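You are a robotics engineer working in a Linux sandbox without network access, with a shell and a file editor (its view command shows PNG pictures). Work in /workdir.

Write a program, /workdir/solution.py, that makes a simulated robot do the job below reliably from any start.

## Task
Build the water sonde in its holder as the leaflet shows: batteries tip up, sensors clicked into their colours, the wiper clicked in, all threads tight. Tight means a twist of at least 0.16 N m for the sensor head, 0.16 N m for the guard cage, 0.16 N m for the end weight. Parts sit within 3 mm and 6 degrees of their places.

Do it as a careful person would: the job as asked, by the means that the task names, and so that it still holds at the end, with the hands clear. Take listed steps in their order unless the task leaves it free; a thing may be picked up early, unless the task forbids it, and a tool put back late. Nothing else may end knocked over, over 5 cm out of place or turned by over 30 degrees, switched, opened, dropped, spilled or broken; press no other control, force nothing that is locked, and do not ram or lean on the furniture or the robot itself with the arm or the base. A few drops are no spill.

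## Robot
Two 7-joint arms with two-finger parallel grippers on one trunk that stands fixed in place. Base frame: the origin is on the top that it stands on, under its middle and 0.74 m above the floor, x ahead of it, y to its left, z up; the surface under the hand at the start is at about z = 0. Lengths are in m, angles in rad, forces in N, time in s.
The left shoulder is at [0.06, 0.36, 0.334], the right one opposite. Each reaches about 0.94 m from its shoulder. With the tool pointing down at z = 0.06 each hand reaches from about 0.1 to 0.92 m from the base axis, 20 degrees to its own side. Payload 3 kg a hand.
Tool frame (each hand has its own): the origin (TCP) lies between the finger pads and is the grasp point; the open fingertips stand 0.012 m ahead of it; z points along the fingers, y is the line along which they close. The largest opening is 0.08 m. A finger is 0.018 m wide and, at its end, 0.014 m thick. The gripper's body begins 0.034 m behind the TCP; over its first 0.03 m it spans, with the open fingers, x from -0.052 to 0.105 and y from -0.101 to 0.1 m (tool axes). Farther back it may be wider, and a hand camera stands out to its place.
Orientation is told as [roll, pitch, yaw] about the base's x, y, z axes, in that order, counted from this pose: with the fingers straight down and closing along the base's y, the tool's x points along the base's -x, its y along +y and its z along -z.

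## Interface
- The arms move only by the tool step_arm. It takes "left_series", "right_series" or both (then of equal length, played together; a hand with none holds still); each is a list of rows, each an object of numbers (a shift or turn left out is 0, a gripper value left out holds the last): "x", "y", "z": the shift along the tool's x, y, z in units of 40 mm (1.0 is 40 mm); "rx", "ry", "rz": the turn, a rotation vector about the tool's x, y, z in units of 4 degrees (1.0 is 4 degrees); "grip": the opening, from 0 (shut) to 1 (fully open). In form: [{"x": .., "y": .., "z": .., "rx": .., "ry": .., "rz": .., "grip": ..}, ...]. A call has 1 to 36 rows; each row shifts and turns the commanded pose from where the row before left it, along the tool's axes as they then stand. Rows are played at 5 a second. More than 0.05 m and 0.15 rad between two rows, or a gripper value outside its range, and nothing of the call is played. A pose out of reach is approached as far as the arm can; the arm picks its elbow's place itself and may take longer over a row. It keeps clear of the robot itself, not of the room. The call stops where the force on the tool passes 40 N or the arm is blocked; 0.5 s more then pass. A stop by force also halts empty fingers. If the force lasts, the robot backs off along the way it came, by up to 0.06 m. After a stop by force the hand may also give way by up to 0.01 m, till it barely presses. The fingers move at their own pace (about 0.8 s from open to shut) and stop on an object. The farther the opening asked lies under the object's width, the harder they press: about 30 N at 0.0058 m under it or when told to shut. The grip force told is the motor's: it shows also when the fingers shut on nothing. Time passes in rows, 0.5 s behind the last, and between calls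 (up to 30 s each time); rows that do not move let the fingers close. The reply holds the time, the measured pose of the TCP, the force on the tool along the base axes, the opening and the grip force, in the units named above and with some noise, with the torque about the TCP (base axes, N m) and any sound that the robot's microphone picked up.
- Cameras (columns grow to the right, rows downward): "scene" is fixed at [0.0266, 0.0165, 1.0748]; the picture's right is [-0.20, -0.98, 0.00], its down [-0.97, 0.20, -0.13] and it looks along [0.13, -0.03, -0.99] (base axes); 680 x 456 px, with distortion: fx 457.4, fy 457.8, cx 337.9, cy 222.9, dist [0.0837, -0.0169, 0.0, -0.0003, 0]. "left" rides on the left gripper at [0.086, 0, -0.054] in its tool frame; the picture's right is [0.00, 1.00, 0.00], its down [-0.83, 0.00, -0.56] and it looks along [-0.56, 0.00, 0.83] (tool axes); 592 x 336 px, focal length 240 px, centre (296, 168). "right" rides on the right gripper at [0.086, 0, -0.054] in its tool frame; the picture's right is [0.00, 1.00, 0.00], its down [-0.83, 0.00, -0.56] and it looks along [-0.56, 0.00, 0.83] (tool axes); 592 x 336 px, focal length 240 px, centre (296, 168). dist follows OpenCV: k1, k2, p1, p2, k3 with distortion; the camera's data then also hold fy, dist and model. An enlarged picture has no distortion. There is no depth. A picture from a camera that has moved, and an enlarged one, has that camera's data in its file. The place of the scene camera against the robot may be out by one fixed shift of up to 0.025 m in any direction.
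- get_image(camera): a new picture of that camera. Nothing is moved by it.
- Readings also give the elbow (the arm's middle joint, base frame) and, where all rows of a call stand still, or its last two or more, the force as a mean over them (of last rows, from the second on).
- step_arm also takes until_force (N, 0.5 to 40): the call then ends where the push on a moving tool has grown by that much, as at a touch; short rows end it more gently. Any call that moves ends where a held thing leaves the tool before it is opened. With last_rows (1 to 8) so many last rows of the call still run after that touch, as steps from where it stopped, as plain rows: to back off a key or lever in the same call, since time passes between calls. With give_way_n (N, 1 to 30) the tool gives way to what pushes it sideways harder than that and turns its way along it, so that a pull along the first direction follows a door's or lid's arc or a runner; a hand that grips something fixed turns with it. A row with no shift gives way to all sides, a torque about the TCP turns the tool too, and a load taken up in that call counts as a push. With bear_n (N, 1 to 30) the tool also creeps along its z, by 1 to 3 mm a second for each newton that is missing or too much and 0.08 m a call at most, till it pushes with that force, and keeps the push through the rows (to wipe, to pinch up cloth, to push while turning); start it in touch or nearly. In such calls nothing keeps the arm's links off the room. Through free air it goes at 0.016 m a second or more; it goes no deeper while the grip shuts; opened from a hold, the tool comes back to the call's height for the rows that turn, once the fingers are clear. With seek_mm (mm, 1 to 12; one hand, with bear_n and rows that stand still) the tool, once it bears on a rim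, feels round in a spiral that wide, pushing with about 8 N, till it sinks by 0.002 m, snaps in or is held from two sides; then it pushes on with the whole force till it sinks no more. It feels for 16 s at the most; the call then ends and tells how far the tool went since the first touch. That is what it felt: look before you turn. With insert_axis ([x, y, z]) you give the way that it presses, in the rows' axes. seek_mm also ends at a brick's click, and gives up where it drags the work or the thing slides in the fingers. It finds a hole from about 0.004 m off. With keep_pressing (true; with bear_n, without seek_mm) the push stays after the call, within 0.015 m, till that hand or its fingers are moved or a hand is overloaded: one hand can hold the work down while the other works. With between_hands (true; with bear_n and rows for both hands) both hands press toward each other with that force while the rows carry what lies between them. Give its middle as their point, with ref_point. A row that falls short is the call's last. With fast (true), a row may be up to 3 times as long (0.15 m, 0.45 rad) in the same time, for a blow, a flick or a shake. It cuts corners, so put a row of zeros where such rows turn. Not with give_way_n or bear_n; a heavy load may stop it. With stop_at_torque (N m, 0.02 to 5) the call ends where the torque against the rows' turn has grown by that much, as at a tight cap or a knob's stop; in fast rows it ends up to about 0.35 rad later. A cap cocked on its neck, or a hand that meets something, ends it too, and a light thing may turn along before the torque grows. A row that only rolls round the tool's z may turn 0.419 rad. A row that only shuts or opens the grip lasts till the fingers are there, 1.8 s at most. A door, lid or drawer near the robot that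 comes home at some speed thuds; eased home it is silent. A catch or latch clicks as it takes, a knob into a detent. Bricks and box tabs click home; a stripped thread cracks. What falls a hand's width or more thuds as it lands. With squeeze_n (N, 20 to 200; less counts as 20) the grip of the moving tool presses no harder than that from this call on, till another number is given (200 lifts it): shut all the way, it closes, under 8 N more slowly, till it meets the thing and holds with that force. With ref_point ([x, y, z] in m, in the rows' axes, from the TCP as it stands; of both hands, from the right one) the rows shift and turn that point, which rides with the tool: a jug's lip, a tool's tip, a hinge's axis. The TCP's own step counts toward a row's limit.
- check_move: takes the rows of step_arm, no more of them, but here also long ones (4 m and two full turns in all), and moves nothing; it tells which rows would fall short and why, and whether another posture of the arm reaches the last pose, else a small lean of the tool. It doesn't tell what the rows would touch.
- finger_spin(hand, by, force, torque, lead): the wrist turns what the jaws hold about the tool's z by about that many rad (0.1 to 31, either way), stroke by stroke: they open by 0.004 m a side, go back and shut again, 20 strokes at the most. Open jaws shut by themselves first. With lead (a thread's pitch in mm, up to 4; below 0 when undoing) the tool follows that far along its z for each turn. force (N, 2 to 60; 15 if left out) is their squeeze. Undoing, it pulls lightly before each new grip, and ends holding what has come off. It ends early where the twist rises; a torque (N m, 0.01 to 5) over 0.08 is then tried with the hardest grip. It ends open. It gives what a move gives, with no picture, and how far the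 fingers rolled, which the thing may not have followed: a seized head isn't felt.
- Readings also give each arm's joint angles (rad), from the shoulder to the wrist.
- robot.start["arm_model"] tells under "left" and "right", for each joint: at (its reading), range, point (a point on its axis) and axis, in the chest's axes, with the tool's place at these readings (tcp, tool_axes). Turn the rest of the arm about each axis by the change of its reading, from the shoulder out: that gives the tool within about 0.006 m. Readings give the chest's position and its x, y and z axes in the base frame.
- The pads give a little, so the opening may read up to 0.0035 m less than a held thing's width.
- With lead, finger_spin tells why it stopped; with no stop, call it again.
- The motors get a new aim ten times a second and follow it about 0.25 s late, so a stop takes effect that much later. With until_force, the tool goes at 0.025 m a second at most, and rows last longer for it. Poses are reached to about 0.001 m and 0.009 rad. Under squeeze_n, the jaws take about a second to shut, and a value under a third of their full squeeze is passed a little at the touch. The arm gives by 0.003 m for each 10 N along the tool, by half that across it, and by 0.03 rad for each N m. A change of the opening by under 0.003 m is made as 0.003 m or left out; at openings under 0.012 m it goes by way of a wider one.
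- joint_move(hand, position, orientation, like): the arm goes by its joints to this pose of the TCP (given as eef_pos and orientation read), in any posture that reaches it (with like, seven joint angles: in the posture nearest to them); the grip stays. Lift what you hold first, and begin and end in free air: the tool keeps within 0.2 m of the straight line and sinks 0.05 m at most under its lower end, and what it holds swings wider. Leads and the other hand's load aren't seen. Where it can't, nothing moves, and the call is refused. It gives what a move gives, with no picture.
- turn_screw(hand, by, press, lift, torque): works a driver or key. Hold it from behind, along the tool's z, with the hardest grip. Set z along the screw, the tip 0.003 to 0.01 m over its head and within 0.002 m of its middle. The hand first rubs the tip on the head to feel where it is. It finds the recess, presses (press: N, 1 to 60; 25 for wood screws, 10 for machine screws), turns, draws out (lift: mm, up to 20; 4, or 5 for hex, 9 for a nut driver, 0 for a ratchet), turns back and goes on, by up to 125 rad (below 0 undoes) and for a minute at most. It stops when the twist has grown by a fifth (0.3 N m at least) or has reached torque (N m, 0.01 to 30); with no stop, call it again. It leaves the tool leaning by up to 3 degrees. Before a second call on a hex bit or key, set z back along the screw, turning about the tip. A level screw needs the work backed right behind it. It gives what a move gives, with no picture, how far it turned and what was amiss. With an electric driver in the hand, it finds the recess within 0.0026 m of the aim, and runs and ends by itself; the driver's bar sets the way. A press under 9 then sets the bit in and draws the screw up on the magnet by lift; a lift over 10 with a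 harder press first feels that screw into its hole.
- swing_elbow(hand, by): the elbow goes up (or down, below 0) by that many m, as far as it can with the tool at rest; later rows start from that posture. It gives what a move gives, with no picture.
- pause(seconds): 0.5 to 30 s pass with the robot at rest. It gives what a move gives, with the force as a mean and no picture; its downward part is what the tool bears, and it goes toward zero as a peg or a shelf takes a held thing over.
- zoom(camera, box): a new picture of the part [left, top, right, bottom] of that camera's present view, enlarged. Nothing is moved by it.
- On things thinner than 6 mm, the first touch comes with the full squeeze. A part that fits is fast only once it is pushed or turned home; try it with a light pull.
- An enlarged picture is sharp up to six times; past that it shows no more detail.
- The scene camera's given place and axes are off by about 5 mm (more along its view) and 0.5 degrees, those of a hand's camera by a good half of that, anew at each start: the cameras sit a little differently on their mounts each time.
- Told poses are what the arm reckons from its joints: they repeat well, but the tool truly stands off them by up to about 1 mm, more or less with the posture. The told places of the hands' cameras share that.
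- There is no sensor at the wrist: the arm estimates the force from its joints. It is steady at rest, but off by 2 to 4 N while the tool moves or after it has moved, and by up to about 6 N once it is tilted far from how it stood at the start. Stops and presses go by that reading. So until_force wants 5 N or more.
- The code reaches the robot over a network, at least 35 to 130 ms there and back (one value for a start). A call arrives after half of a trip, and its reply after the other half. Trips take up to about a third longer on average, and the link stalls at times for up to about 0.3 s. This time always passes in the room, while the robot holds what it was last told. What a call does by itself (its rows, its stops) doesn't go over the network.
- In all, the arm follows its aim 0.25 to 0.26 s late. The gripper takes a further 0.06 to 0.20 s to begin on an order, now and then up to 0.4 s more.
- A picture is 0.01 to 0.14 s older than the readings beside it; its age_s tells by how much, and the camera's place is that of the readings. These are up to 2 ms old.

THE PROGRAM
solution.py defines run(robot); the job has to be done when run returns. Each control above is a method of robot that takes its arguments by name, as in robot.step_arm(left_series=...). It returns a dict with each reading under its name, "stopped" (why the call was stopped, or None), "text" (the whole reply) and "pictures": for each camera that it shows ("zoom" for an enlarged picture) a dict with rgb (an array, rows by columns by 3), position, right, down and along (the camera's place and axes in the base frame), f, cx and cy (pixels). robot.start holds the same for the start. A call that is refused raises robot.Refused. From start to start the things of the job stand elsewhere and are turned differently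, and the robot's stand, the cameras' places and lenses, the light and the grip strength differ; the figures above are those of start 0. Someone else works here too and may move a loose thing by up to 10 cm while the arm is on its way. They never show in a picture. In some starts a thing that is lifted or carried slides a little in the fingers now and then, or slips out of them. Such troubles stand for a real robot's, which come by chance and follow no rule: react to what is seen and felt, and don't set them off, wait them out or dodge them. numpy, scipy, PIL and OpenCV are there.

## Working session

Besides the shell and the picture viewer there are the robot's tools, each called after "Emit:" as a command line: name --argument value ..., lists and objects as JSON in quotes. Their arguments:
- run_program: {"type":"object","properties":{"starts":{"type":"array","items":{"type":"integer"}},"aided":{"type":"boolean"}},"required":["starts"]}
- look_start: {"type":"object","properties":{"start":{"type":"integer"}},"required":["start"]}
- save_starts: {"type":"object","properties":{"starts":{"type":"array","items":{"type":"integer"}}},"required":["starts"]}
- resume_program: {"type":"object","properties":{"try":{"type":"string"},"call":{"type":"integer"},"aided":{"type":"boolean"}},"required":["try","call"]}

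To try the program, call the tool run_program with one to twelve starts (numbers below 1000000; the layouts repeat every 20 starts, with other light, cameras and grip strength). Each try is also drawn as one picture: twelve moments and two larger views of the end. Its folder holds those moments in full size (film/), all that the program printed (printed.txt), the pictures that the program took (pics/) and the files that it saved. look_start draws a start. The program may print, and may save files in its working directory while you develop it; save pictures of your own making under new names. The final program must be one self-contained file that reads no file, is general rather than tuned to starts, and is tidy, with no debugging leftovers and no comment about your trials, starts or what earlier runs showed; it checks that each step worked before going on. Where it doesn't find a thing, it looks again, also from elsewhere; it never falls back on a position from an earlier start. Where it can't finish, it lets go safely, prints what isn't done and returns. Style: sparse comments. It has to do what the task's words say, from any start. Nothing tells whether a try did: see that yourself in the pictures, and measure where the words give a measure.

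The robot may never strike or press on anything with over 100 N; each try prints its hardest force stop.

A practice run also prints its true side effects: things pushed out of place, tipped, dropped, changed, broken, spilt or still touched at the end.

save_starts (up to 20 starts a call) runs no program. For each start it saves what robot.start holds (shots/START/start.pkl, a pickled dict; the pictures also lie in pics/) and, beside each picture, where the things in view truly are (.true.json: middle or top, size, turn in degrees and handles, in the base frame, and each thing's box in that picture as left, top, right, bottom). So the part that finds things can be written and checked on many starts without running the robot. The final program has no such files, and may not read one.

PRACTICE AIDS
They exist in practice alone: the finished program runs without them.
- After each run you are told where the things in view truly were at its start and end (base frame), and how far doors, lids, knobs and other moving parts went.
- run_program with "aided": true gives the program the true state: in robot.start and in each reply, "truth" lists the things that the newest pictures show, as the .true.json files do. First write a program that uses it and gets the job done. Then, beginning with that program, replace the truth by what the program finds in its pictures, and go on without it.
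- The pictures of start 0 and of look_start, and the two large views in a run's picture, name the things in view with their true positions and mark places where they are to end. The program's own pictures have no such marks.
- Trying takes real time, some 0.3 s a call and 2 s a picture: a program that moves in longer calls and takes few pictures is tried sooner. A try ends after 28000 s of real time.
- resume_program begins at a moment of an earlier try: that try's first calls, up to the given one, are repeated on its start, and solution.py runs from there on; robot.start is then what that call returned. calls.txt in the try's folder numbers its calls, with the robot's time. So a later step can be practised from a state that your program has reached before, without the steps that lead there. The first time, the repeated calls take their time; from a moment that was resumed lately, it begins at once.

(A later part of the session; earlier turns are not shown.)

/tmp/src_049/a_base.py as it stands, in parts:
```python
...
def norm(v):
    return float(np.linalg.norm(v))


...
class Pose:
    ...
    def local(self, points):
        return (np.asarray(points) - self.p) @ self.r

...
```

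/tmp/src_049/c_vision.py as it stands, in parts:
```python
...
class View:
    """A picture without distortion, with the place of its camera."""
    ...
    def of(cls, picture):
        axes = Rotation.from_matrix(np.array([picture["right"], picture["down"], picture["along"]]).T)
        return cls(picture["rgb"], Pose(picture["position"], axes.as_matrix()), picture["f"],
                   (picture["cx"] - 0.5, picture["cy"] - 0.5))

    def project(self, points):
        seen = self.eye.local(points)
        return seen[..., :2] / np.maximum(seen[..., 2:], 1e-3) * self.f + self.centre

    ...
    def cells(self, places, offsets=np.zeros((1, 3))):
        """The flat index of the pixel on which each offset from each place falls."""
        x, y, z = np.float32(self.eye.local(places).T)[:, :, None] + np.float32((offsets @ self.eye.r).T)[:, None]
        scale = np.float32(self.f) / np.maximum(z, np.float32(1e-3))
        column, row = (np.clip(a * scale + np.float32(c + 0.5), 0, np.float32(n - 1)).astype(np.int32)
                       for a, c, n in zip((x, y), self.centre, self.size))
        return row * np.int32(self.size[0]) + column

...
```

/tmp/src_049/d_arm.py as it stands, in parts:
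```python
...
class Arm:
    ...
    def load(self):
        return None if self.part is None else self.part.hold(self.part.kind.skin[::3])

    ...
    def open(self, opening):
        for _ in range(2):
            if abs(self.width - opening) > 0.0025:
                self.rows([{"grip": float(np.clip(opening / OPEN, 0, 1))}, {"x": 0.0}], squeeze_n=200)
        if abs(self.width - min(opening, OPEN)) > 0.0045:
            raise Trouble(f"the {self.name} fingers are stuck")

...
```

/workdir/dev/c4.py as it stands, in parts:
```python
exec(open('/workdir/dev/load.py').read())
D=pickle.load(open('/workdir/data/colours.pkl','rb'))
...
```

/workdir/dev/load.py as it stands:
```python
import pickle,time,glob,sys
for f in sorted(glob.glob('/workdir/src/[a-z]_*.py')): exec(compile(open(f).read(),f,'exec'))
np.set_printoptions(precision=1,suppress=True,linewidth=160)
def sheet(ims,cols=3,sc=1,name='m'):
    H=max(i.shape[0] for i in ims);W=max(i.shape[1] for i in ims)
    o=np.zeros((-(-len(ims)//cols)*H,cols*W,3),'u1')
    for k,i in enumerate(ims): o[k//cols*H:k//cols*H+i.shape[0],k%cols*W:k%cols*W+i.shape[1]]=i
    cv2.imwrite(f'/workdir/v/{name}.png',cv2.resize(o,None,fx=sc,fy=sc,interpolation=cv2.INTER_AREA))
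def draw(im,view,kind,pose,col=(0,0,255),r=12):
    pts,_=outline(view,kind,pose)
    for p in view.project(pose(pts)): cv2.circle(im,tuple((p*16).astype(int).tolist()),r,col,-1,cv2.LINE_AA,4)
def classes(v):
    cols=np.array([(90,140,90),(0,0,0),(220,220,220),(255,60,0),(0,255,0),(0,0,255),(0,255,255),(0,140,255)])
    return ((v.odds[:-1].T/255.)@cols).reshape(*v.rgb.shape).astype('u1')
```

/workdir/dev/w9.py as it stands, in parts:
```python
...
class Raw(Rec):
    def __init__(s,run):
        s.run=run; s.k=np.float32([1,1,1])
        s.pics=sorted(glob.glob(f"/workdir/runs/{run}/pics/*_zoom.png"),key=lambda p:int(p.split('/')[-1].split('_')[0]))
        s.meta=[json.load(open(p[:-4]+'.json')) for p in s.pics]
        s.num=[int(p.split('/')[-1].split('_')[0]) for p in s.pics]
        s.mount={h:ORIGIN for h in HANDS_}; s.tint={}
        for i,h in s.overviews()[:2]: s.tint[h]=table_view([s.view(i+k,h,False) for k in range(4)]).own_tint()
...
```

Emit:
run_program --starts '[701,703,704,705,706,709,710,711,713,715,716,719]'

```text
start 701: the program ran to its end; ended at 1067 s after 609 calls; force stops 0; side effects: none; picture: runs/049_start701/film.png
truly, at the start (base frame, m): battery housing middle [0.381, 0.078, 0.037], turned -158.0 degrees; green battery middle [0.361, 0.345, 0.025], turned -70.0 degrees; green battery middle [0.468, -0.167, 0.025], turned -174.0 degrees; green battery middle [0.348, 0.295, 0.025], turned 109.0 degrees; green battery middle [0.315, 0.111, 0.025], turned -42.0 degrees; drying capsule middle [0.501, 0.137, 0.036], turned -87.0 degrees; sensor head middle [0.248, -0.107, 0.029], turned 7.0 degrees; acidity sensor middle [0.353, -0.271, 0.032], turned -96.0 degrees; conductivity sensor middle [0.404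, -0.322, 0.036], turned -96.0 degrees; oxygen sensor middle [0.348, -0.316, 0.04], turned -96.0 degrees; turbidity sensor middle [0.408, -0.277, 0.044], turned -96.0 degrees; wiper middle [0.438, -0.533, 0.006], turned -71.0 degrees; guard cage middle [0.168, -0.222, 0.029], turned -164.0 degrees; end weight middle [0.512, -0.336, 0.01], turned -59.0 degrees; cell block middle [0.498, 0.182, 0.012], turned -87.0 degrees; leaflet middle [0.69, -0.131, 0.133], turned -86.0 degrees
truly, at the end (base frame, m): battery housing middle [0.38, -0.1, 0.045], turned -179.0 degrees; green battery middle [0.381, -0.116, 0.073], turned -10.0 degrees; drying capsule middle [0.38, -0.1, 0.079], turned -115.0 degrees; sensor head middle [0.38, -0.1, 0.099], turned 44.0 degrees; acidity sensor middle [0.392, -0.088, 0.144], turned -172.0 degrees; conductivity sensor middle [0.368, -0.088, 0.148], turned 24.0 degrees; oxygen sensor middle [0.368, -0.112, 0.152], turned 144.0 degrees; turbidity sensor middle [0.392, -0.112, 0.156], turned 114.0 degrees; wiper middle [0.38, -0.1, 0.164], turned -135.0 degrees; guard cage middle [0.38, -0.1, 0.165], turned 90.0 degrees; end weight middle [0.38, -0.1, 0.218], turned -15.0 degrees
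The sonde is built.

start 703: the program ran to its end; ended at 1165 s after 635 calls; force stops 0; side effects: none; picture: runs/049_start703/film.png
truly, at the start (base frame, m): battery housing middle [0.458, 0.075, 0.037], turned -113.0 degrees; green battery middle [0.403, 0.292, 0.025], turned 9.0 degrees; green battery middle [0.447, -0.016, 0.025], turned -96.0 degrees; green battery middle [0.098, 0.181, 0.025], turned 22.0 degrees; green battery middle [0.441, 0.239, 0.025], turned 147.0 degrees; drying capsule middle [0.28, 0.191, 0.036], turned -108.0 degrees; sensor head middle [0.161, 0.045, 0.029], turned -3.0 degrees; acidity sensor middle [0.248, -0.279, 0.032], turned -102.0 degrees; conductivity sensor middle [0.294, -0.335, 0.036], turned -102.0 degrees; oxygen sensor middle [0.239, -0.323, 0.04], turned -102.0 degrees; turbidity sensor middle [0.303, -0.291, 0.044], turned -102.0 degrees; wiper middle [0.354, -0.137, 0.006], turned -73.0 degrees; guard cage middle [0.412, -0.289, 0.029], turned -127.0 degrees; end weight middle [0.17, -0.158, 0.01], turned 32.0 degrees; leaflet middle [0.638, -0.061, 0.133], turned -93.0 degrees; sensor block middle [0.266, -0.329, 0.015], turned -102.0 degrees
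truly, at the end (base frame, m): battery housing middle [0.33, 0.0, 0.045], turned -89.0 degrees; sensor head middle [0.33, 0.0, 0.099], turned -30.0 degrees; acidity sensor middle [0.344, -0.008, 0.144], turned -147.0 degrees; conductivity sensor middle [0.338, 0.014, 0.148], turned 63.0 degrees; oxygen sensor middle [0.316, 0.008, 0.152], turned 33.0 degrees; turbidity sensor middle [0.322, -0.014, 0.156], turned 78.0 degrees; wiper middle [0.33, 0.0, 0.164], turned -30.0 degrees; guard cage middle [0.33, 0.0, 0.165], turned 90.0 degrees; end weight middle [0.33, 0.0, 0.218], turned 14.0 degrees
The sonde is built.

start 704: the program ran to its end; ended at 1335 s after 743 calls; force stops 1, the hardest at 40 N; side effects: none; picture: runs/049_start704/film.png
truly, at the start (base frame, m): battery housing middle [0.253, 0.283, 0.037], turned 44.0 degrees; green battery middle [0.569, 0.1, 0.025], turned -74.0 degrees; green battery middle [0.462, 0.01, 0.025], turned 38.0 degrees; green battery middle [0.419, -0.057, 0.025], turned 53.0 degrees; green battery middle [0.114, 0.177, 0.025], turned -6.0 degrees; drying capsule middle [0.374, 0.072, 0.036], turned -99.0 degrees; sensor head middle [0.519, -0.149, 0.029], turned -112.0 degrees; acidity sensor middle [0.306, -0.438, 0.032], turned -72.0 degrees; conductivity sensor middle [0.373, -0.463, 0.036], turned -72.0 degrees; oxygen sensor middle [0.32, -0.48, 0.04], turned -72.0 degrees; turbidity sensor middle [0.359, -0.42, 0.044], turned -72.0 degrees; wiper middle [0.5, -0.471, 0.006], turned 111.0 degrees; guard cage middle [0.339, -0.319, 0.029], turned -106.0 degrees; end weight middle [0.196, -0.189, 0.01], turned 101.0 degrees; leaflet middle [0.673, -0.187, 0.133], turned -89.0 degrees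; sensor block middle [0.347, -0.471, 0.015], turned -72.0 degrees
truly, at the end (base frame, m): battery housing middle [0.38, -0.15, 0.045], turned 1.0 degrees; green battery middle [0.38, -0.135, 0.073], turned -87.0 degrees; green battery middle [0.395, -0.149, 0.073], turned -4.0 degrees; sensor head middle [0.38, -0.15, 0.099], turned -179.0 degrees; acidity sensor middle [0.364, -0.15, 0.144], turned 139.0 degrees; conductivity sensor middle [0.38, -0.166, 0.148], turned -85.0 degrees; oxygen sensor middle [0.397, -0.15, 0.152], turned -9.0 degrees; turbidity sensor middle [0.38, -0.133, 0.156], turned -55.0 degrees; wiper middle [0.38, -0.15, 0.164], turned 180.0 degrees; guard cage middle [0.38, -0.15, 0.165], turned -144.0 degrees; end weight middle [0.38, -0.15, 0.218], turned 132.0 degrees
Trying again: the battery left the left hand.
Trying again: the guard cage has its plain end down.
The sonde is built.

start 705: the program ran to its end; ended at 1134 s after 606 calls; force stops 0; side effects: none; picture: runs/049_start705/film.png
truly, at the start (base frame, m): battery housing middle [0.364, 0.329, 0.037], turned -157.0 degrees; green battery middle [0.399, 0.557, 0.025], turned 156.0 degrees; green battery middle [0.411, 0.254, 0.025], turned -157.0 degrees; green battery middle [0.482, 0.215, 0.025], turned -100.0 degrees; green battery middle [0.162, 0.495, 0.025], turned -36.0 degrees; drying capsule middle [0.505, 0.406, 0.036], turned -82.0 degrees; sensor head middle [0.312, 0.044, 0.029], turned 70.0 degrees; acidity sensor middle [0.371, -0.045, 0.032], turned -106.0 degrees; conductivity sensor middle [0.412, -0.104, 0.036], turned -106.0 degrees; oxygen sensor middle [0.358, -0.088, 0.04], turned -106.0 degrees; turbidity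 sensor middle [0.424, -0.06, 0.044], turned -106.0 degrees; wiper middle [0.208, 0.072, 0.006], turned -132.0 degrees; guard cage middle [0.274, -0.293, 0.029], turned 117.0 degrees; end weight middle [0.252, -0.075, 0.01], turned 128.0 degrees; cell block middle [0.499, 0.451, 0.012], turned -82.0 degrees; leaflet middle [0.686, 0.044, 0.133], turned -91.0 degrees
truly, at the end (base frame, m): battery housing middle [0.38, 0.15, 0.045], turned -179.0 degrees; green battery middle [0.38, 0.134, 0.073], turned 7.0 degrees; green battery middle [0.38, 0.165, 0.073], turned -97.0 degrees; green battery middle [0.395, 0.15, 0.073], turned -127.0 degrees; drying capsule middle [0.38, 0.15, 0.079], turned -153.0 degrees; sensor head middle [0.38, 0.15, 0.099], turned 47.0 degrees; acidity sensor middle [0.391, 0.162, 0.144], turned -30.0 degrees; oxygen sensor middle [0.369, 0.138, 0.152], turned 17.0 degrees; turbidity sensor middle [0.392, 0.139, 0.156], turned -29.0 degrees; wiper middle [0.38, 0.15, 0.164], turned -133.0 degrees; guard cage middle [0.38, 0.15, 0.165], turned 167.0 degrees; end weight middle [0.38, 0.15, 0.218], turned 159.0 degrees
The sonde is built.

start 706: the program ran to its end; ended at 1297 s after 671 calls; force stops 0; side effects: none; picture: runs/049_start706/film.png
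truly, at the start (base frame, m): battery housing middle [0.439, 0.156, 0.037], turned -44.0 degrees; green battery middle [0.226, 0.023, 0.025], turned 81.0 degrees; green battery middle [0.17, 0.327, 0.025], turned 172.0 degrees; green battery middle [0.294, 0.107, 0.025], turned 131.0 degrees; green battery middle [0.109, 0.186, 0.025], turned 100.0 degrees; drying capsule middle [0.318, 0.172, 0.036], turned -82.0 degrees; sensor head middle [0.177, -0.04, 0.029], turned 56.0 degrees; acidity sensor middle [0.347, -0.21, 0.032], turned -59.0 degrees; conductivity sensor middle [0.418, -0.22, 0.036], turned -59.0 degrees; oxygen sensor middle [0.37, -0.249, 0.04], turned -59.0 degrees; turbidity sensor middle [0.395, -0.181, 0.044], turned -59.0 degrees; wiper middle [0.214, -0.19, 0.006], turned -47.0 degrees; guard cage middle [0.439, 0.036, 0.029], turned -53.0 degrees; end weight middle [0.424, -0.077, 0.01], turned 106.0 degrees; leaflet middle [0.637, 0.011, 0.133], turned -91.0 degrees; sensor block middle [0.394, -0.234, 0.015], turned -59.0 degrees
truly, at the end (base frame, m): battery housing middle [0.33, 0.0, 0.045], turned 1.0 degrees; sensor head middle [0.33, 0.0, 0.099], turned 91.0 degrees; acidity sensor middle [0.33, 0.016, 0.144], turned -43.0 degrees; conductivity sensor middle [0.314, 0.0, 0.148], turned 75.0 degrees; oxygen sensor middle [0.33, -0.017, 0.152], turned 75.0 degrees; turbidity sensor middle [0.347, 0.0, 0.156], turned -14.0 degrees; wiper middle [0.33, 0.0, 0.164], turned -88.0 degrees; guard cage middle [0.33, 0.0, 0.165], turned 168.0 degrees; end weight middle [0.33, 0.0, 0.218], turned 108.0 degrees
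Trying again: the guard cage has its plain end down.
The sonde is built.

start 709: the program ran to its end; ended at 1370 s after 750 calls; force stops 0; side effects: none; picture: runs/049_start709/film.png
truly, at the start (base frame, m): battery housing middle [0.451, 0.158, 0.037], turned 52.0 degrees; green battery middle [0.516, 0.364, 0.025], turned 16.0 degrees; green battery middle [0.364, 0.189, 0.025], turned -114.0 degrees; green battery middle [0.499, 0.323, 0.025], turned -152.0 degrees; green battery middle [0.298, 0.289, 0.025], turned -61.0 degrees; drying capsule middle [0.414, 0.253, 0.036], turned -76.0 degrees; sensor head middle [0.235, 0.07, 0.029], turned 35.0 degrees; acidity sensor middle [0.392, -0.125, 0.032], turned -96.0 degrees; conductivity sensor middle [0.443, -0.176, 0.036], turned -96.0 degrees; oxygen sensor middle [0.387, -0.17, 0.04], turned -96.0 degrees; turbidity sensor middle [0.447, -0.131, 0.044], turned -96.0 degrees; wiper middle [0.145, -0.222, 0.006], turned 123.0 degrees; guard cage middle [0.503, -0.023, 0.029], turned -141.0 degrees; end weight middle [0.372, -0.41, 0.01], turned 0.0 degrees; cell block middle [0.402, 0.297, 0.012], turned -76.0 degrees; sample bottle middle [0.76, -0.37, 0.068], turned -107.0 degrees
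truly, at the end (base frame, m): battery housing middle [0.38, 0.05, 0.045], turned 91.0 degrees; green battery middle [0.364, 0.05, 0.073], turned 33.0 degrees; green battery middle [0.379, 0.066, 0.073], turned -167.0 degrees; sensor head middle [0.38, 0.05, 0.099], turned 48.0 degrees; acidity sensor middle [0.391, 0.062, 0.144], turned 161.0 degrees; conductivity sensor middle [0.368, 0.061, 0.148], turned -108.0 degrees; oxygen sensor middle [0.369, 0.038, 0.152], turned -154.0 degrees; wiper middle [0.38, 0.05, 0.164], turned -133.0 degrees; guard cage middle [0.38, 0.05, 0.165], turned -163.0 degrees; end weight middle [0.38, 0.05, 0.218], turned 31.0 degrees
Trying again: the wiper is not where it was.
Trying again: the guard cage has its plain end down.
The sonde is built.

start 710: the program ran to its end; ended at 1340 s after 738 calls; force stops 0; side effects: none; picture: runs/049_start710/film.png
truly, at the start (base frame, m): battery housing middle [0.181, 0.063, 0.037], turned 97.0 degrees; green battery middle [0.33, 0.178, 0.025], turned -33.0 degrees; green battery middle [0.477, 0.117, 0.025], turned 59.0 degrees; green battery middle [0.614, 0.188, 0.025], turned 86.0 degrees; green battery middle [0.393, 0.248, 0.025], turned 111.0 degrees; drying capsule middle [0.337, 0.026, 0.036], turned -119.0 degrees; sensor head middle [0.302, -0.22, 0.029], turned 14.0 degrees; acidity sensor middle [0.246, -0.326, 0.032], turned -88.0 degrees; conductivity sensor middle [0.304, -0.369, 0.036], turned -88.0 degrees; oxygen sensor middle [0.248, -0.371, 0.04], turned -88.0 degrees; turbidity sensor middle [0.302, -0.324, 0.044], turned -88.0 degrees; wiper middle [0.443, -0.319, 0.006], turned -165.0 degrees; guard cage middle [0.477, -0.514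, 0.029], turned 60.0 degrees; end weight middle [0.489, -0.016, 0.01], turned 111.0 degrees; leaflet middle [0.679, -0.122, 0.133], turned -95.0 degrees; sample bottle middle [0.76, -0.52, 0.068], turned -107.0 degrees
truly, at the end (base frame, m): battery housing middle [0.38, -0.1, 0.045], turned 91.0 degrees; green battery middle [0.38, -0.085, 0.073], turned 31.0 degrees; sensor head middle [0.38, -0.1, 0.099], turned -27.0 degrees; acidity sensor middle [0.395, -0.108, 0.144], turned -145.0 degrees; conductivity sensor middle [0.388, -0.085, 0.148], turned 79.0 degrees; oxygen sensor middle [0.365, -0.092, 0.152], turned 82.0 degrees; turbidity sensor middle [0.372, -0.115, 0.156], turned 66.0 degrees; wiper middle [0.38, -0.1, 0.164], turned 154.0 degrees; guard cage middle [0.38, -0.1, 0.165], turned -161.0 degrees; end weight middle [0.38, -0.1, 0.218], turned 130.0 degrees
Trying again: the battery left the right hand.
Trying again: the sensor head left the left hand.
Trying again: the wiper left the left hand.
The sonde is built.

start 711: the program ran to its end; ended at 1294 s after 695 calls; force stops 0; side effects: none; picture: runs/049_start711/film.png
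truly, at the start (base frame, m): battery housing middle [0.196, 0.054, 0.037], turned -114.0 degrees; green battery middle [0.185, 0.177, 0.025], turned -135.0 degrees; green battery middle [0.245, 0.191, 0.025], turned -47.0 degrees; green battery middle [0.584, 0.142, 0.025], turned -50.0 degrees; green battery middle [0.464, 0.149, 0.025], turned -109.0 degrees; drying capsule middle [0.37, 0.135, 0.036], turned -90.0 degrees; sensor head middle [0.261, -0.12, 0.029], turned 153.0 degrees; acidity sensor middle [0.224, -0.355, 0.032], turned -63.0 degrees; conductivity sensor middle [0.295, -0.369, 0.036], turned -63.0 degrees; oxygen sensor middle [0.245, -0.395, 0.04], turned -63.0 degrees; turbidity sensor middle [0.274, -0.329, 0.044], turned -63.0 degrees; wiper middle [0.469, -0.358, 0.006], turned -173.0 degrees; guard cage middle [0.508, -0.101, 0.029], turned 70.0 degrees; end weight middle [0.336, -0.25, 0.01], turned 174.0 degrees; leaflet middle [0.682, -0.097, 0.133], turned -91.0 degrees; sample bottle middle [0.76, -0.52, 0.068], turned -107.0 degrees
truly, at the end (base frame, m): battery housing middle [0.38, -0.1, 0.045], turned -179.0 degrees; green battery middle [0.38, -0.085, 0.073], turned -64.0 degrees; sensor head middle [0.38, -0.1, 0.099], turned 166.0 degrees; acidity sensor middle [0.364, -0.096, 0.144], turned 72.0 degrees; conductivity sensor middle [0.376, -0.116, 0.148], turned 73.0 degrees; oxygen sensor middle [0.396, -0.104, 0.152], turned -76.0 degrees; turbidity sensor middle [0.384, -0.084, 0.156], turned 14.0 degrees; wiper middle [0.38, -0.1, 0.164], turned 165.0 degrees; guard cage middle [0.38, -0.1, 0.165], turned -129.0 degrees; end weight middle [0.38, -0.1, 0.218], turned -141.0 degrees
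Trying again: the fingers missed the sensor head.
Trying again: the guard cage has its plain end down.
The sonde is built.

start 713: the program ran to its end; ended at 1230 s after 642 calls; force stops 0; side effects: none; picture: runs/049_start713/film.png
truly, at the start (base frame, m): battery housing middle [0.408, -0.051, 0.037], turned -125.0 degrees; green battery middle [0.155, 0.243, 0.025], turned -85.0 degrees; green battery middle [0.433, 0.088, 0.025], turned 76.0 degrees; green battery middle [0.359, 0.186, 0.025], turned -163.0 degrees; green battery middle [0.158, -0.017, 0.025], turned -143.0 degrees; drying capsule middle [0.256, 0.175, 0.036], turned -87.0 degrees; sensor head middle [0.323, 0.071, 0.029], turned 82.0 degrees; acidity sensor middle [0.142, -0.194, 0.032], turned -70.0 degrees; conductivity sensor middle [0.21, -0.218, 0.036], turned -70.0 degrees; oxygen sensor middle [0.157, -0.237, 0.04], turned -70.0 degrees; turbidity sensor middle [0.195, -0.175, 0.044], turned -70.0 degrees; wiper middle [0.428, -0.186, 0.006], turned 151.0 degrees; guard cage middle [0.381, -0.349, 0.029], turned -125.0 degrees; end weight middle [0.34, -0.17, 0.01], turned -65.0 degrees; leaflet middle [0.591, 0.033, 0.133], turned -89.0 degrees; sample bottle middle [0.66, -0.47, 0.068], turned -107.0 degrees
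truly, at the end (base frame, m): battery housing middle [0.28, -0.05, 0.045], turned -90.0 degrees; sensor head middle [0.28, -0.05, 0.099], turned 104.0 degrees; conductivity sensor middle [0.264, -0.054, 0.148], turned 34.0 degrees; oxygen sensor middle [0.284, -0.067, 0.152], turned -131.0 degrees; wiper middle [0.28, -0.051, 0.164], turned 104.0 degrees; guard cage middle [0.28, -0.051, 0.165], turned 60.0 degrees; end weight middle [0.28, -0.051, 0.218], turned 10.0 degrees
The sonde is built.

start 715: the program ran to its end; ended at 1150 s after 636 calls; force stops 0; side effects: none; picture: runs/049_start715/film.png
truly, at the start (base frame, m): battery housing middle [0.462, -0.035, 0.037], turned -106.0 degrees; green battery middle [0.439, 0.135, 0.025], turned 160.0 degrees; green battery middle [0.214, -0.083, 0.025], turned -160.0 degrees; green battery middle [0.272, 0.014, 0.025], turned -141.0 degrees; green battery middle [0.261, -0.032, 0.025], turned 145.0 degrees; drying capsule middle [0.255, 0.117, 0.036], turned -100.0 degrees; sensor head middle [0.141, -0.134, 0.029], turned 142.0 degrees; acidity sensor middle [0.347, -0.29, 0.032], turned -68.0 degrees; conductivity sensor middle [0.415, -0.311, 0.036], turned -68.0 degrees; oxygen sensor middle [0.363, -0.332, 0.04], turned -68.0 degrees; turbidity sensor middle [0.399, -0.27, 0.044], turned -68.0 degrees; wiper middle [0.216, -0.527, 0.006], turned 88.0 degrees; guard cage middle [0.426, -0.15, 0.029], turned 121.0 degrees; end weight middle [0.239, -0.249, 0.01], turned -43.0 degrees; leaflet middle [0.615, -0.069, 0.133], turned -91.0 degrees; sensor block middle [0.389, -0.322, 0.015], turned -68.0 degrees
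truly, at the end (base frame, m): battery housing middle [0.33, -0.1, 0.045], turned -89.0 degrees; sensor head middle [0.33, -0.1, 0.099], turned -180.0 degrees; acidity sensor middle [0.313, -0.1, 0.144], turned 37.0 degrees; conductivity sensor middle [0.33, -0.117, 0.148], turned 128.0 degrees; oxygen sensor middle [0.346, -0.1, 0.152], turned -38.0 degrees; turbidity sensor middle [0.33, -0.084, 0.156], turned -23.0 degrees; wiper middle [0.33, -0.1, 0.164], turned -180.0 degrees; guard cage middle [0.33, -0.1, 0.165], turned -120.0 degrees; end weight middle [0.33, -0.1, 0.218], turned -12.0 degrees
The sonde is built.

start 716: the program ran to its end; ended at 1137 s after 642 calls; force stops 1, the hardest at 40 N; side effects: none; picture: runs/049_start716/film.png
truly, at the start (base frame, m): battery housing middle [0.455, 0.181, 0.037], turned 134.0 degrees; green battery middle [0.264, 0.23, 0.025], turned 24.0 degrees; green battery middle [0.277, 0.086, 0.025], turned 117.0 degrees; green battery middle [0.29, 0.309, 0.025], turned -74.0 degrees; green battery middle [0.383, 0.182, 0.025], turned 173.0 degrees; drying capsule middle [0.388, 0.28, 0.036], turned -90.0 degrees; sensor head middle [0.225, 0.011, 0.029], turned -64.0 degrees; acidity sensor middle [0.428, -0.22, 0.032], turned -95.0 degrees; conductivity sensor middle [0.48, -0.269, 0.036], turned -95.0 degrees; oxygen sensor middle [0.424, -0.265, 0.04], turned -95.0 degrees; turbidity sensor middle [0.484, -0.225, 0.044], turned -95.0 degrees; wiper middle [0.304, -0.238, 0.006], turned 88.0 degrees; guard cage middle [0.46, -0.02, 0.029], turned -160.0 degrees; end weight middle [0.349, -0.14, 0.01], turned 64.0 degrees; sensor block middle [0.452, -0.267, 0.015], turned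 -95.0 degrees; leaflet middle [0.688, 0.026, 0.133], turned -89.0 degrees
truly, at the end (base frame, m): battery housing middle [0.38, 0.05, 0.045], turned 91.0 degrees; sensor head middle [0.38, 0.05, 0.099], turned -104.0 degrees; conductivity sensor middle [0.396, 0.046, 0.148], turned 86.0 degrees; oxygen sensor middle [0.384, 0.066, 0.152], turned -19.0 degrees; turbidity sensor middle [0.364, 0.054, 0.156], turned -34.0 degrees; wiper middle [0.38, 0.05, 0.164], turned 78.0 degrees; guard cage middle [0.38, 0.05, 0.165], turned -29.0 degrees; end weight middle [0.38, 0.05, 0.218], turned 66.0 degrees
The sonde is built.

start 719: the program ran to its end; ended at 1492 s after 773 calls; force stops 0; side effects: none; picture: runs/049_start719/film.png
truly, at the start (base frame, m): battery housing middle [0.489, -0.047, 0.037], turned -116.0 degrees; green battery middle [0.162, 0.29, 0.025], turned 116.0 degrees; green battery middle [0.378, 0.452, 0.025], turned -16.0 degrees; green battery middle [0.435, 0.167, 0.025], turned -23.0 degrees; green battery middle [0.383, 0.144, 0.025], turned -91.0 degrees; drying capsule middle [0.434, 0.286, 0.036], turned -67.0 degrees; sensor head middle [0.252, 0.096, 0.029], turned -10.0 degrees; acidity sensor middle [0.334, -0.114, 0.032], turned -111.0 degrees; conductivity sensor middle [0.37, -0.176, 0.036], turned -111.0 degrees; oxygen sensor middle [0.318, -0.156, 0.04], turned -111.0 degrees; turbidity sensor middle [0.386, -0.134, 0.044], turned -111.0 degrees; wiper middle [0.292, -0.358, 0.006], turned 23.0 degrees; guard cage middle [0.498, 0.079, 0.029], turned -47.0 degrees; end weight middle [0.22, -0.01, 0.01], turned 73.0 degrees; leaflet middle [0.683, -0.052, 0.133], turned -93.0 degrees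; sample bottle middle [0.76, -0.37, 0.068], turned -107.0 degrees
truly, at the end (base frame, m): battery housing middle [0.38, 0.05, 0.045], turned 1.0 degrees; green battery middle [0.395, 0.051, 0.073], turned -36.0 degrees; drying capsule middle [0.38, 0.05, 0.079], turned -99.0 degrees; sensor head middle [0.38, 0.05, 0.099], turned 15.0 degrees; acidity sensor middle [0.396, 0.054, 0.144], turned 159.0 degrees; conductivity sensor middle [0.376, 0.066, 0.148], turned -5.0 degrees; oxygen sensor middle [0.364, 0.045, 0.152], turned -8.0 degrees; turbidity sensor middle [0.384, 0.034, 0.156], turned -111.0 degrees; wiper middle [0.38, 0.05, 0.164], turned 16.0 degrees; guard cage middle [0.38, 0.05, 0.165], turned -70.0 degrees; end weight middle [0.38, 0.05, 0.218], turned 116.0 degrees
Trying again: the battery housing left the right hand.
Trying again: no hand can get at the battery housing.
Trying again: the red sensor left the left hand.
Trying again: the guard cage has its plain end down.
The sonde is built.
```

```bash
cd /workdir && md5sum solution.py runs/049_start*/solution.py | awk '{print $1}' | uniq -c; grep -nE "open\(['\"]|pickle|truth|imwrite|_log|dev" solution.py | head; grep -n "print(" solution.py; ls runs/049_start719/film; python3 -c "
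import cv2;print(cv2.imread('runs/049_start719/film.png').shape)"
```

```text
     13 81469814a9dba795a0d04dd458f9a954
1713:            print(f"Trying again: {trouble}.")
2043:                print(f"Trying again: {trouble}.")
2100:        print(f"Stopped: {trouble}.")
2103:    print("Not done: " + ", ".join(missing) + "." if missing else "The sonde is built.")
00_0s.png
01_40s.png
02_93s.png
03_160s.png
04_230s.png
05_319s.png
06_502s.png
07_721s.png
08_894s.png
09_1048s.png
10_1293s.png
11_1492s.png
(1000, 1280, 3)
```

View /workdir/runs/049_start719/film.png

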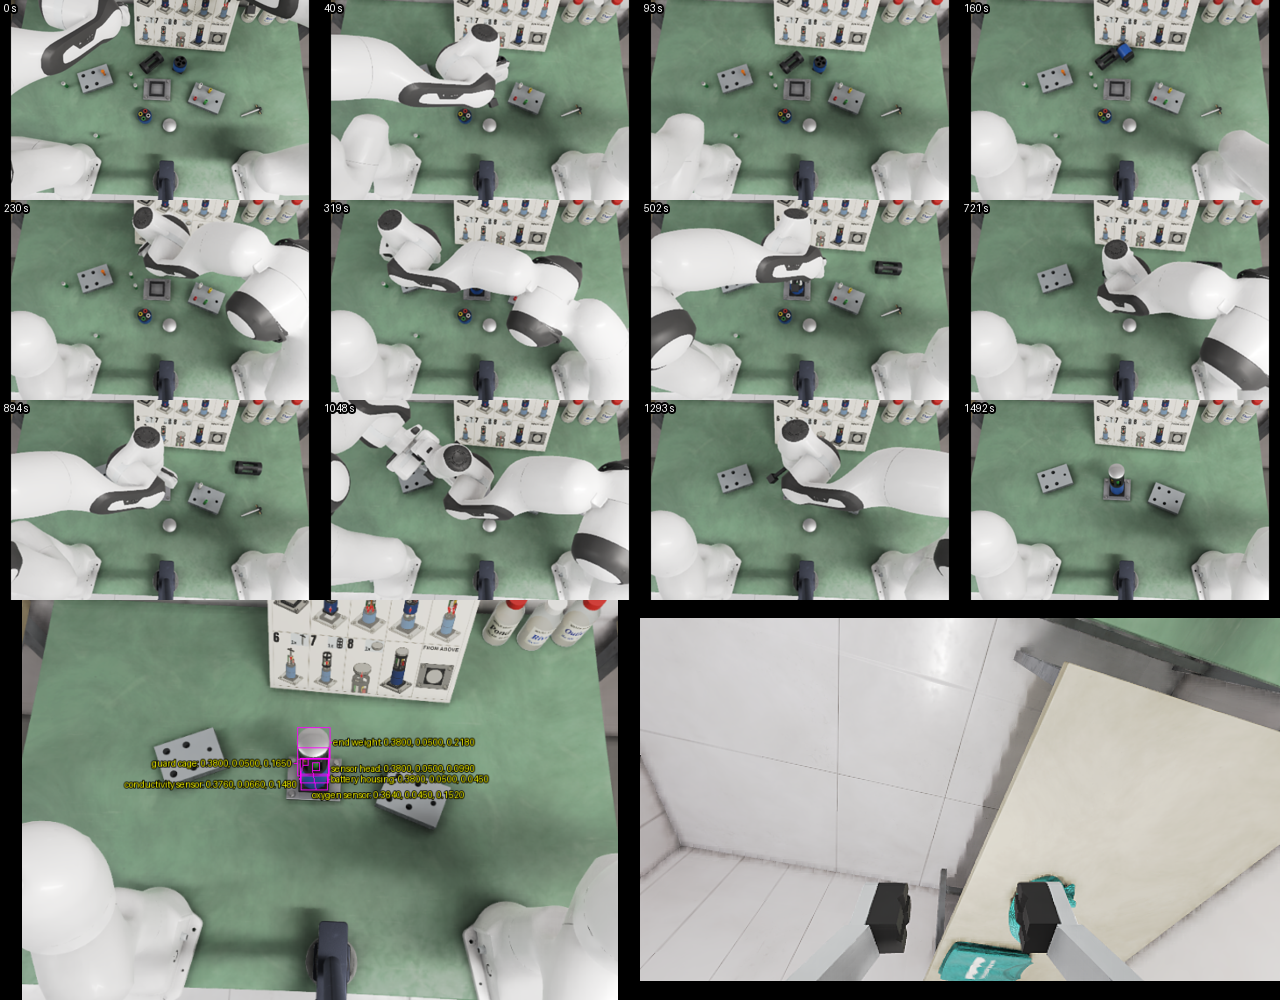

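```bash
cd /workdir && cat > /tmp/v5.py <<'E'
exec(open('dev/load.py').read())
import json
HOLD={701:(.38,-.1),703:(.33,0),704:(.38,-.15),705:(.38,.15),706:(.33,0),709:(.38,.05),710:(.38,-.1),711:(.38,-.1),713:(.28,-.05),715:(.33,-.1),716:(.38,.05),719:(.38,.05)}
ends=[];cells=[]
for n,(x,y) in HOLD.items():
    d=f'runs/049_start{n}'
    im=cv2.imread(sorted(glob.glob(d+'/film/*.png'))[-1]); im=cv2.resize(im,(520,int(520*im.shape[0]/im.shape[1])),interpolation=cv2.INTER_AREA)
    cv2.putText(im,str(n),(5,22),0,0.7,(0,0,255),2); ends.append(im)
    best=None
    for p in sorted(glob.glob(d+'/pics/*_zoom.png'),key=lambda p:int(p.split('/')[-1].split('_')[0])):
        m=json.load(open(p[:-4]+'.json'))
        if norm(np.array(m['position'][:2])-(x,y))>0.125 or m['position'][2]>0.215: continue
        rgb=cv2.imread(p)[...,::-1].copy(); v=View.of(dict(m,rgb=rgb))
        c=v.project(np.array([x,y,0.095])).astype(int); s=int(0.05*v.f/v.eye.local(np.array([x,y,0.095]))[2])
        crop=rgb[max(c[1]-s,0):c[1]+s,max(c[0]-s,0):c[0]+s]
        if crop.size==0: continue
        h=cv2.cvtColor(crop,cv2.COLOR_RGB2HSV)
        orange=((h[...,0]>6)&(h[...,0]<19)&(h[...,1]>150)&(h[...,2]>110)).mean(); red=(((h[...,0]<4)|(h[...,0]>175))&(h[...,1]>150)&(h[...,2]>90)).mean()
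        if red>0.004: break
        if orange>0.004: best=crop
    im=cv2.resize(best[...,::-1],(340,340),interpolation=cv2.INTER_CUBIC); cv2.putText(im,str(n),(5,22),0,0.7,(0,0,255),2); cells.append(im)
sheet(ends,3,1,'ends'); sheet(cells,4,1,'cells')
E
python3 /tmp/v5.py && echo ok
```

```text
ok
```

View /workdir/v/ends.png

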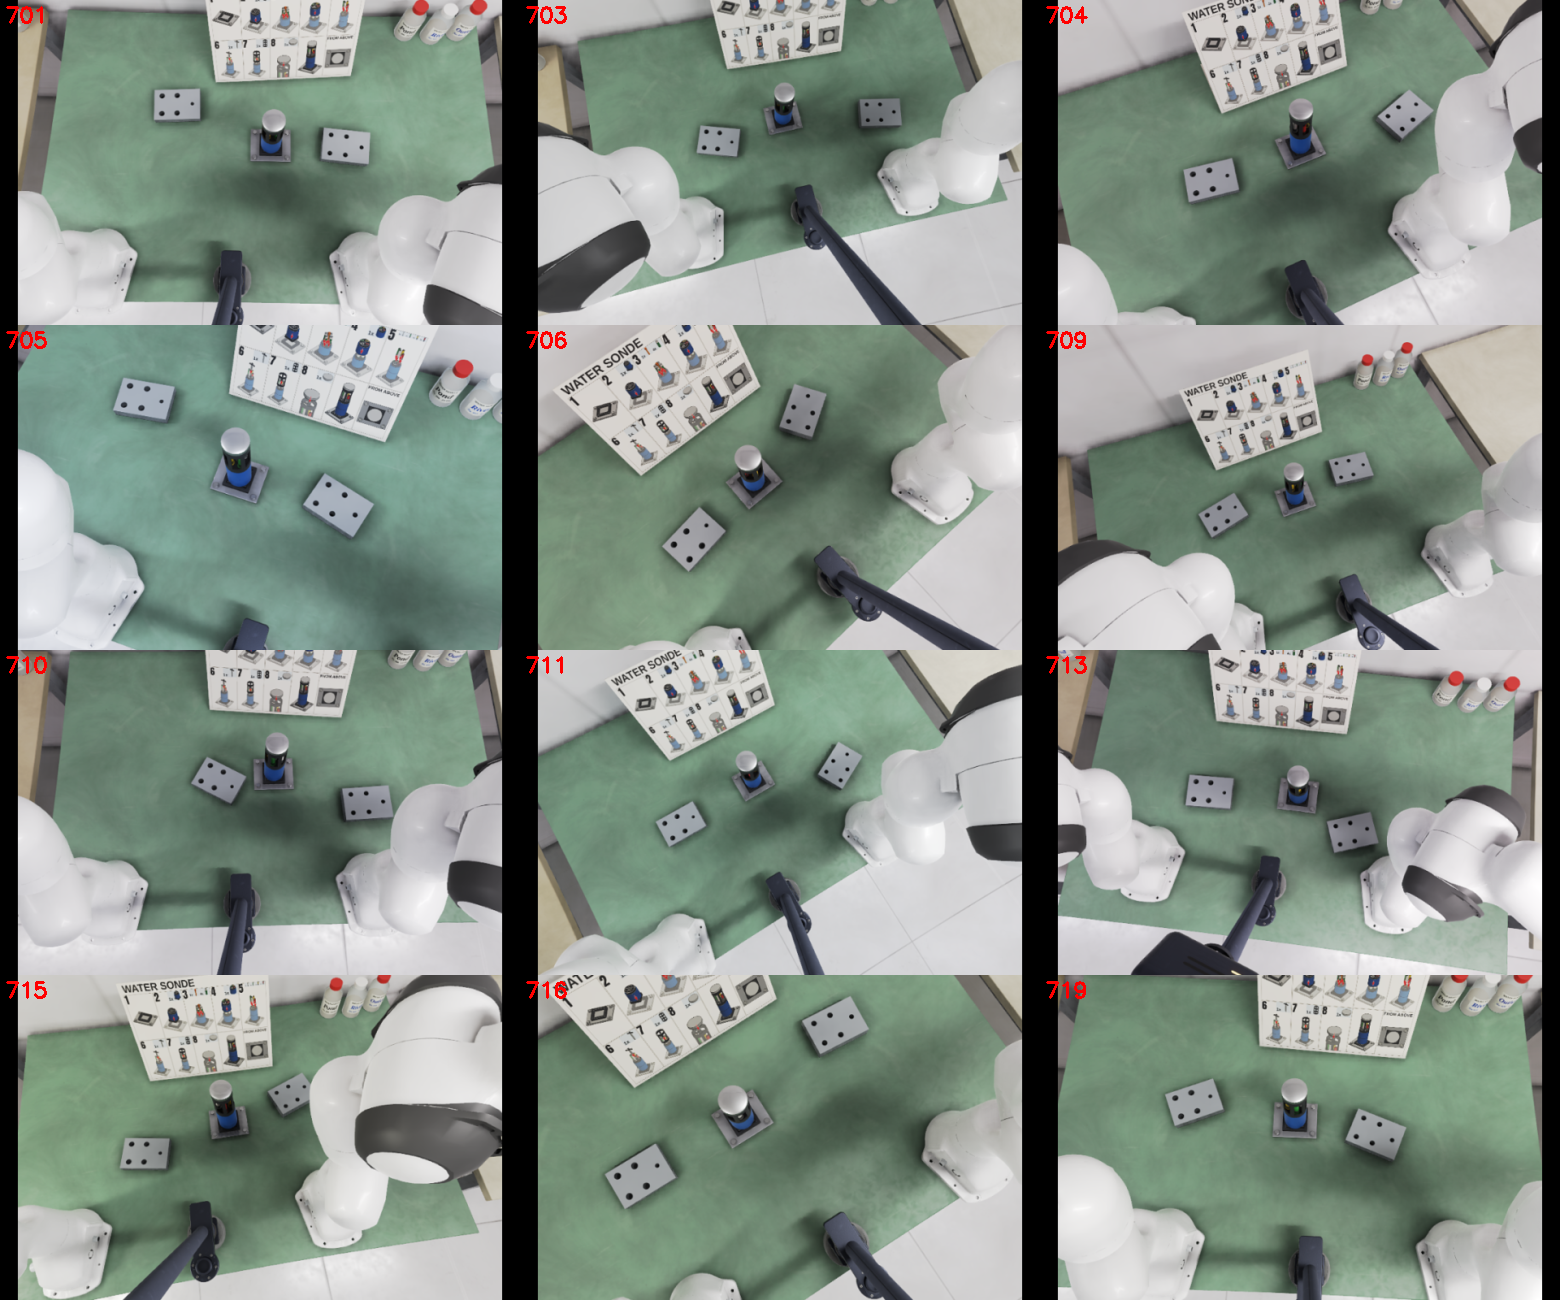

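View /workdir/v/cells.png

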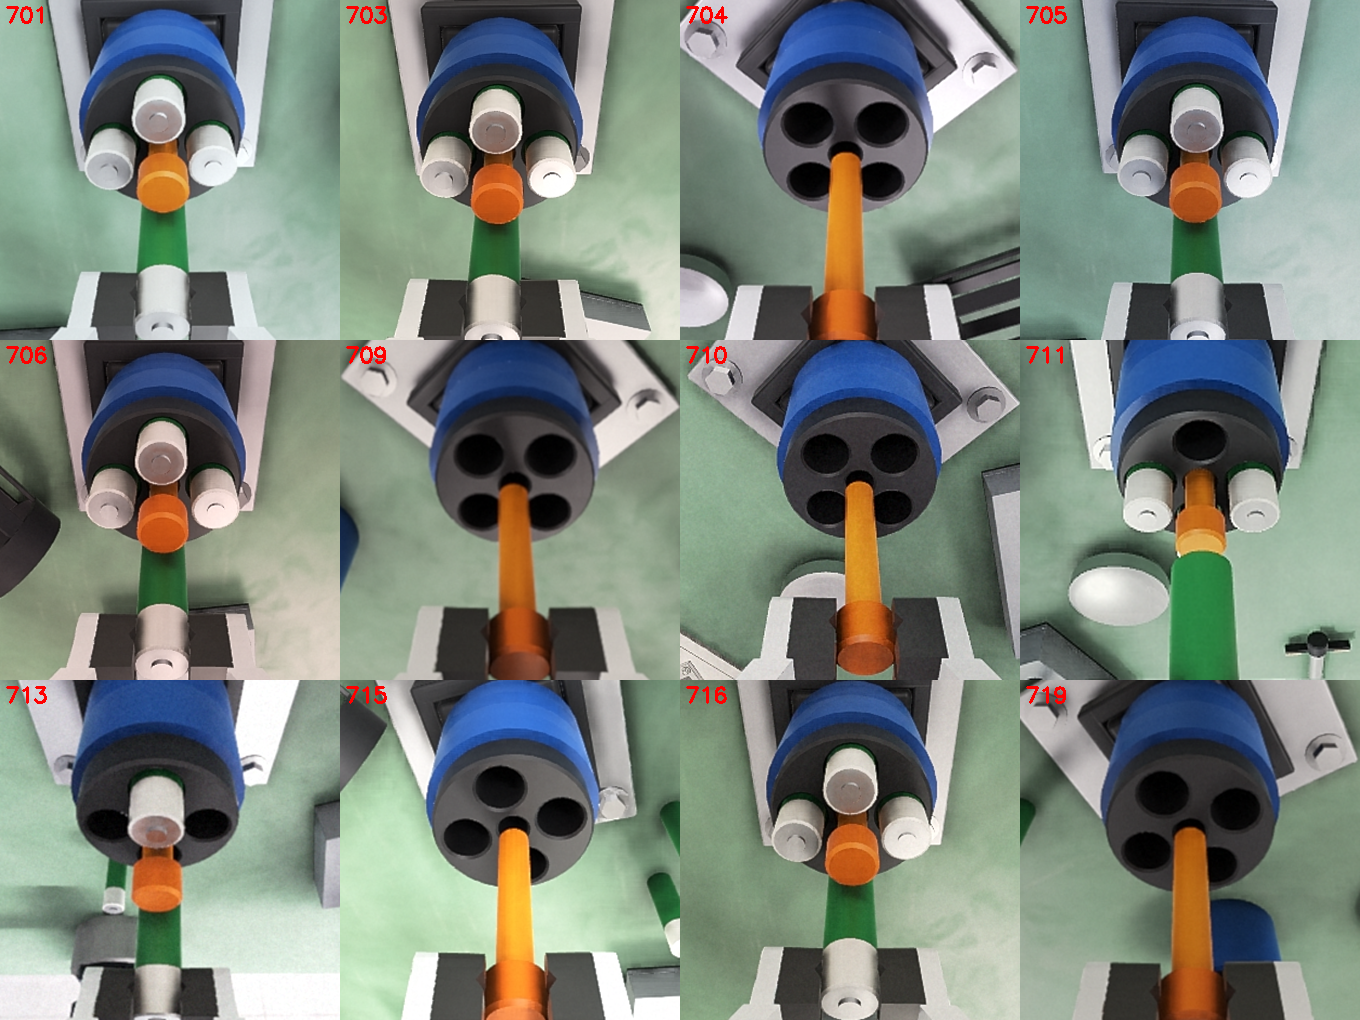

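```bash
cd /workdir && python3 - <<'E'
s=open('/tmp/v5.py').read()
s=s.replace("        if red>0.004: break\n","").replace("m['position'][2]>0.215","m['position'][2]>0.25")
s=s.replace("        if orange>0.004: best=crop","        green=((h[...,0]>48)&(h[...,0]<75)&(h[...,1]>140)).mean(); yellow=((h[...,0]>24)&(h[...,0]<33)&(h[...,1]>170)).mean()\n        if orange>0.004 and green>0.006 and yellow<0.002: best=crop")
open('/tmp/v5.py','w').write(s)
E
python3 /tmp/v5.py && echo ok
```

```text
ok
```

View /workdir/v/cells.png

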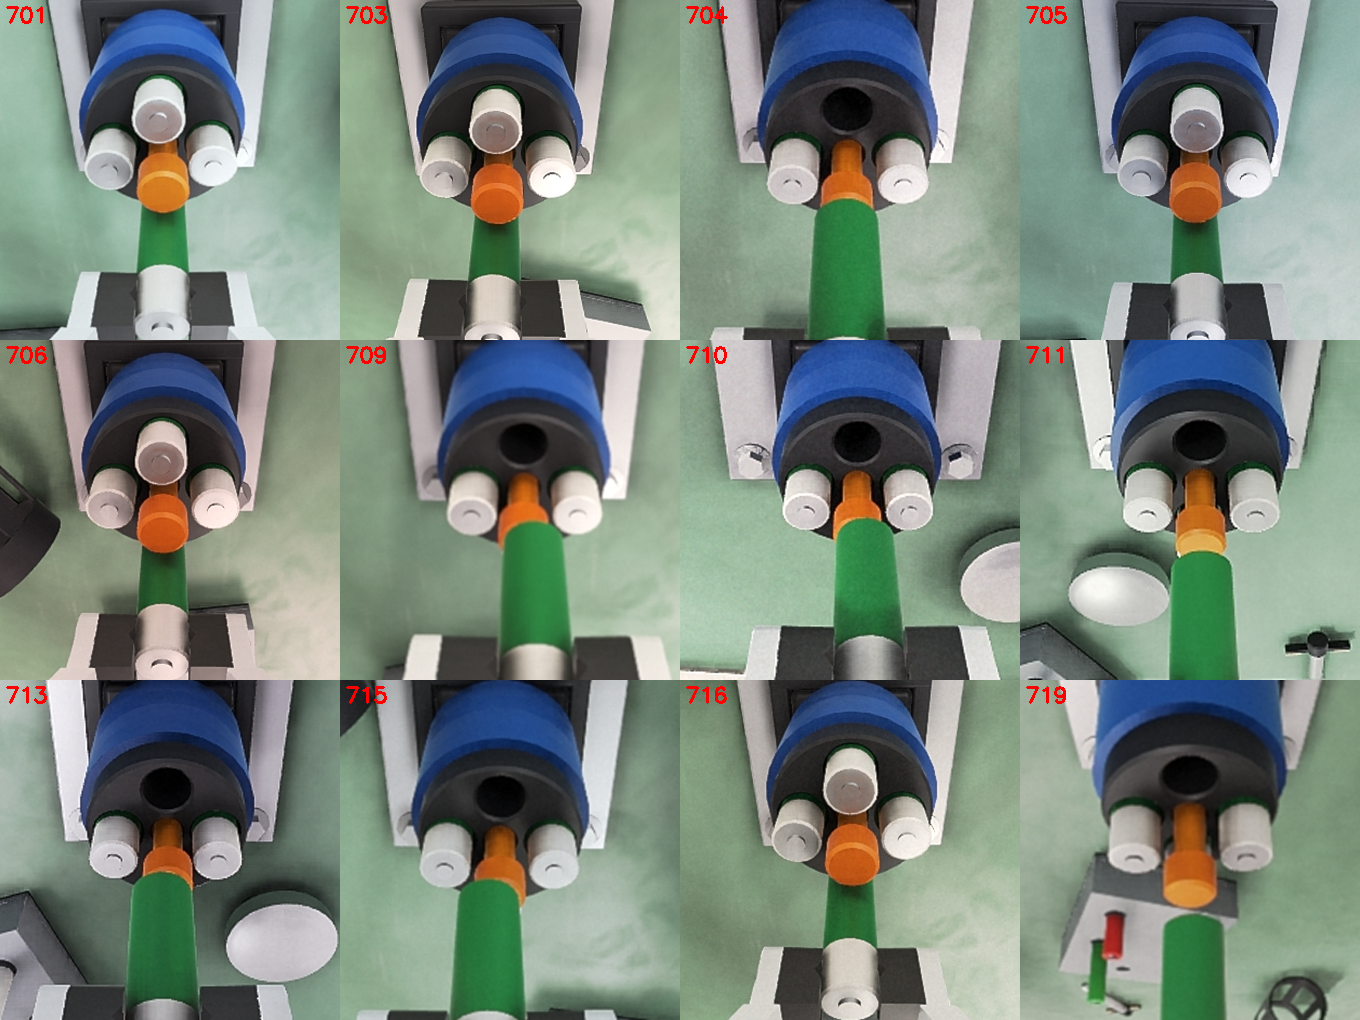

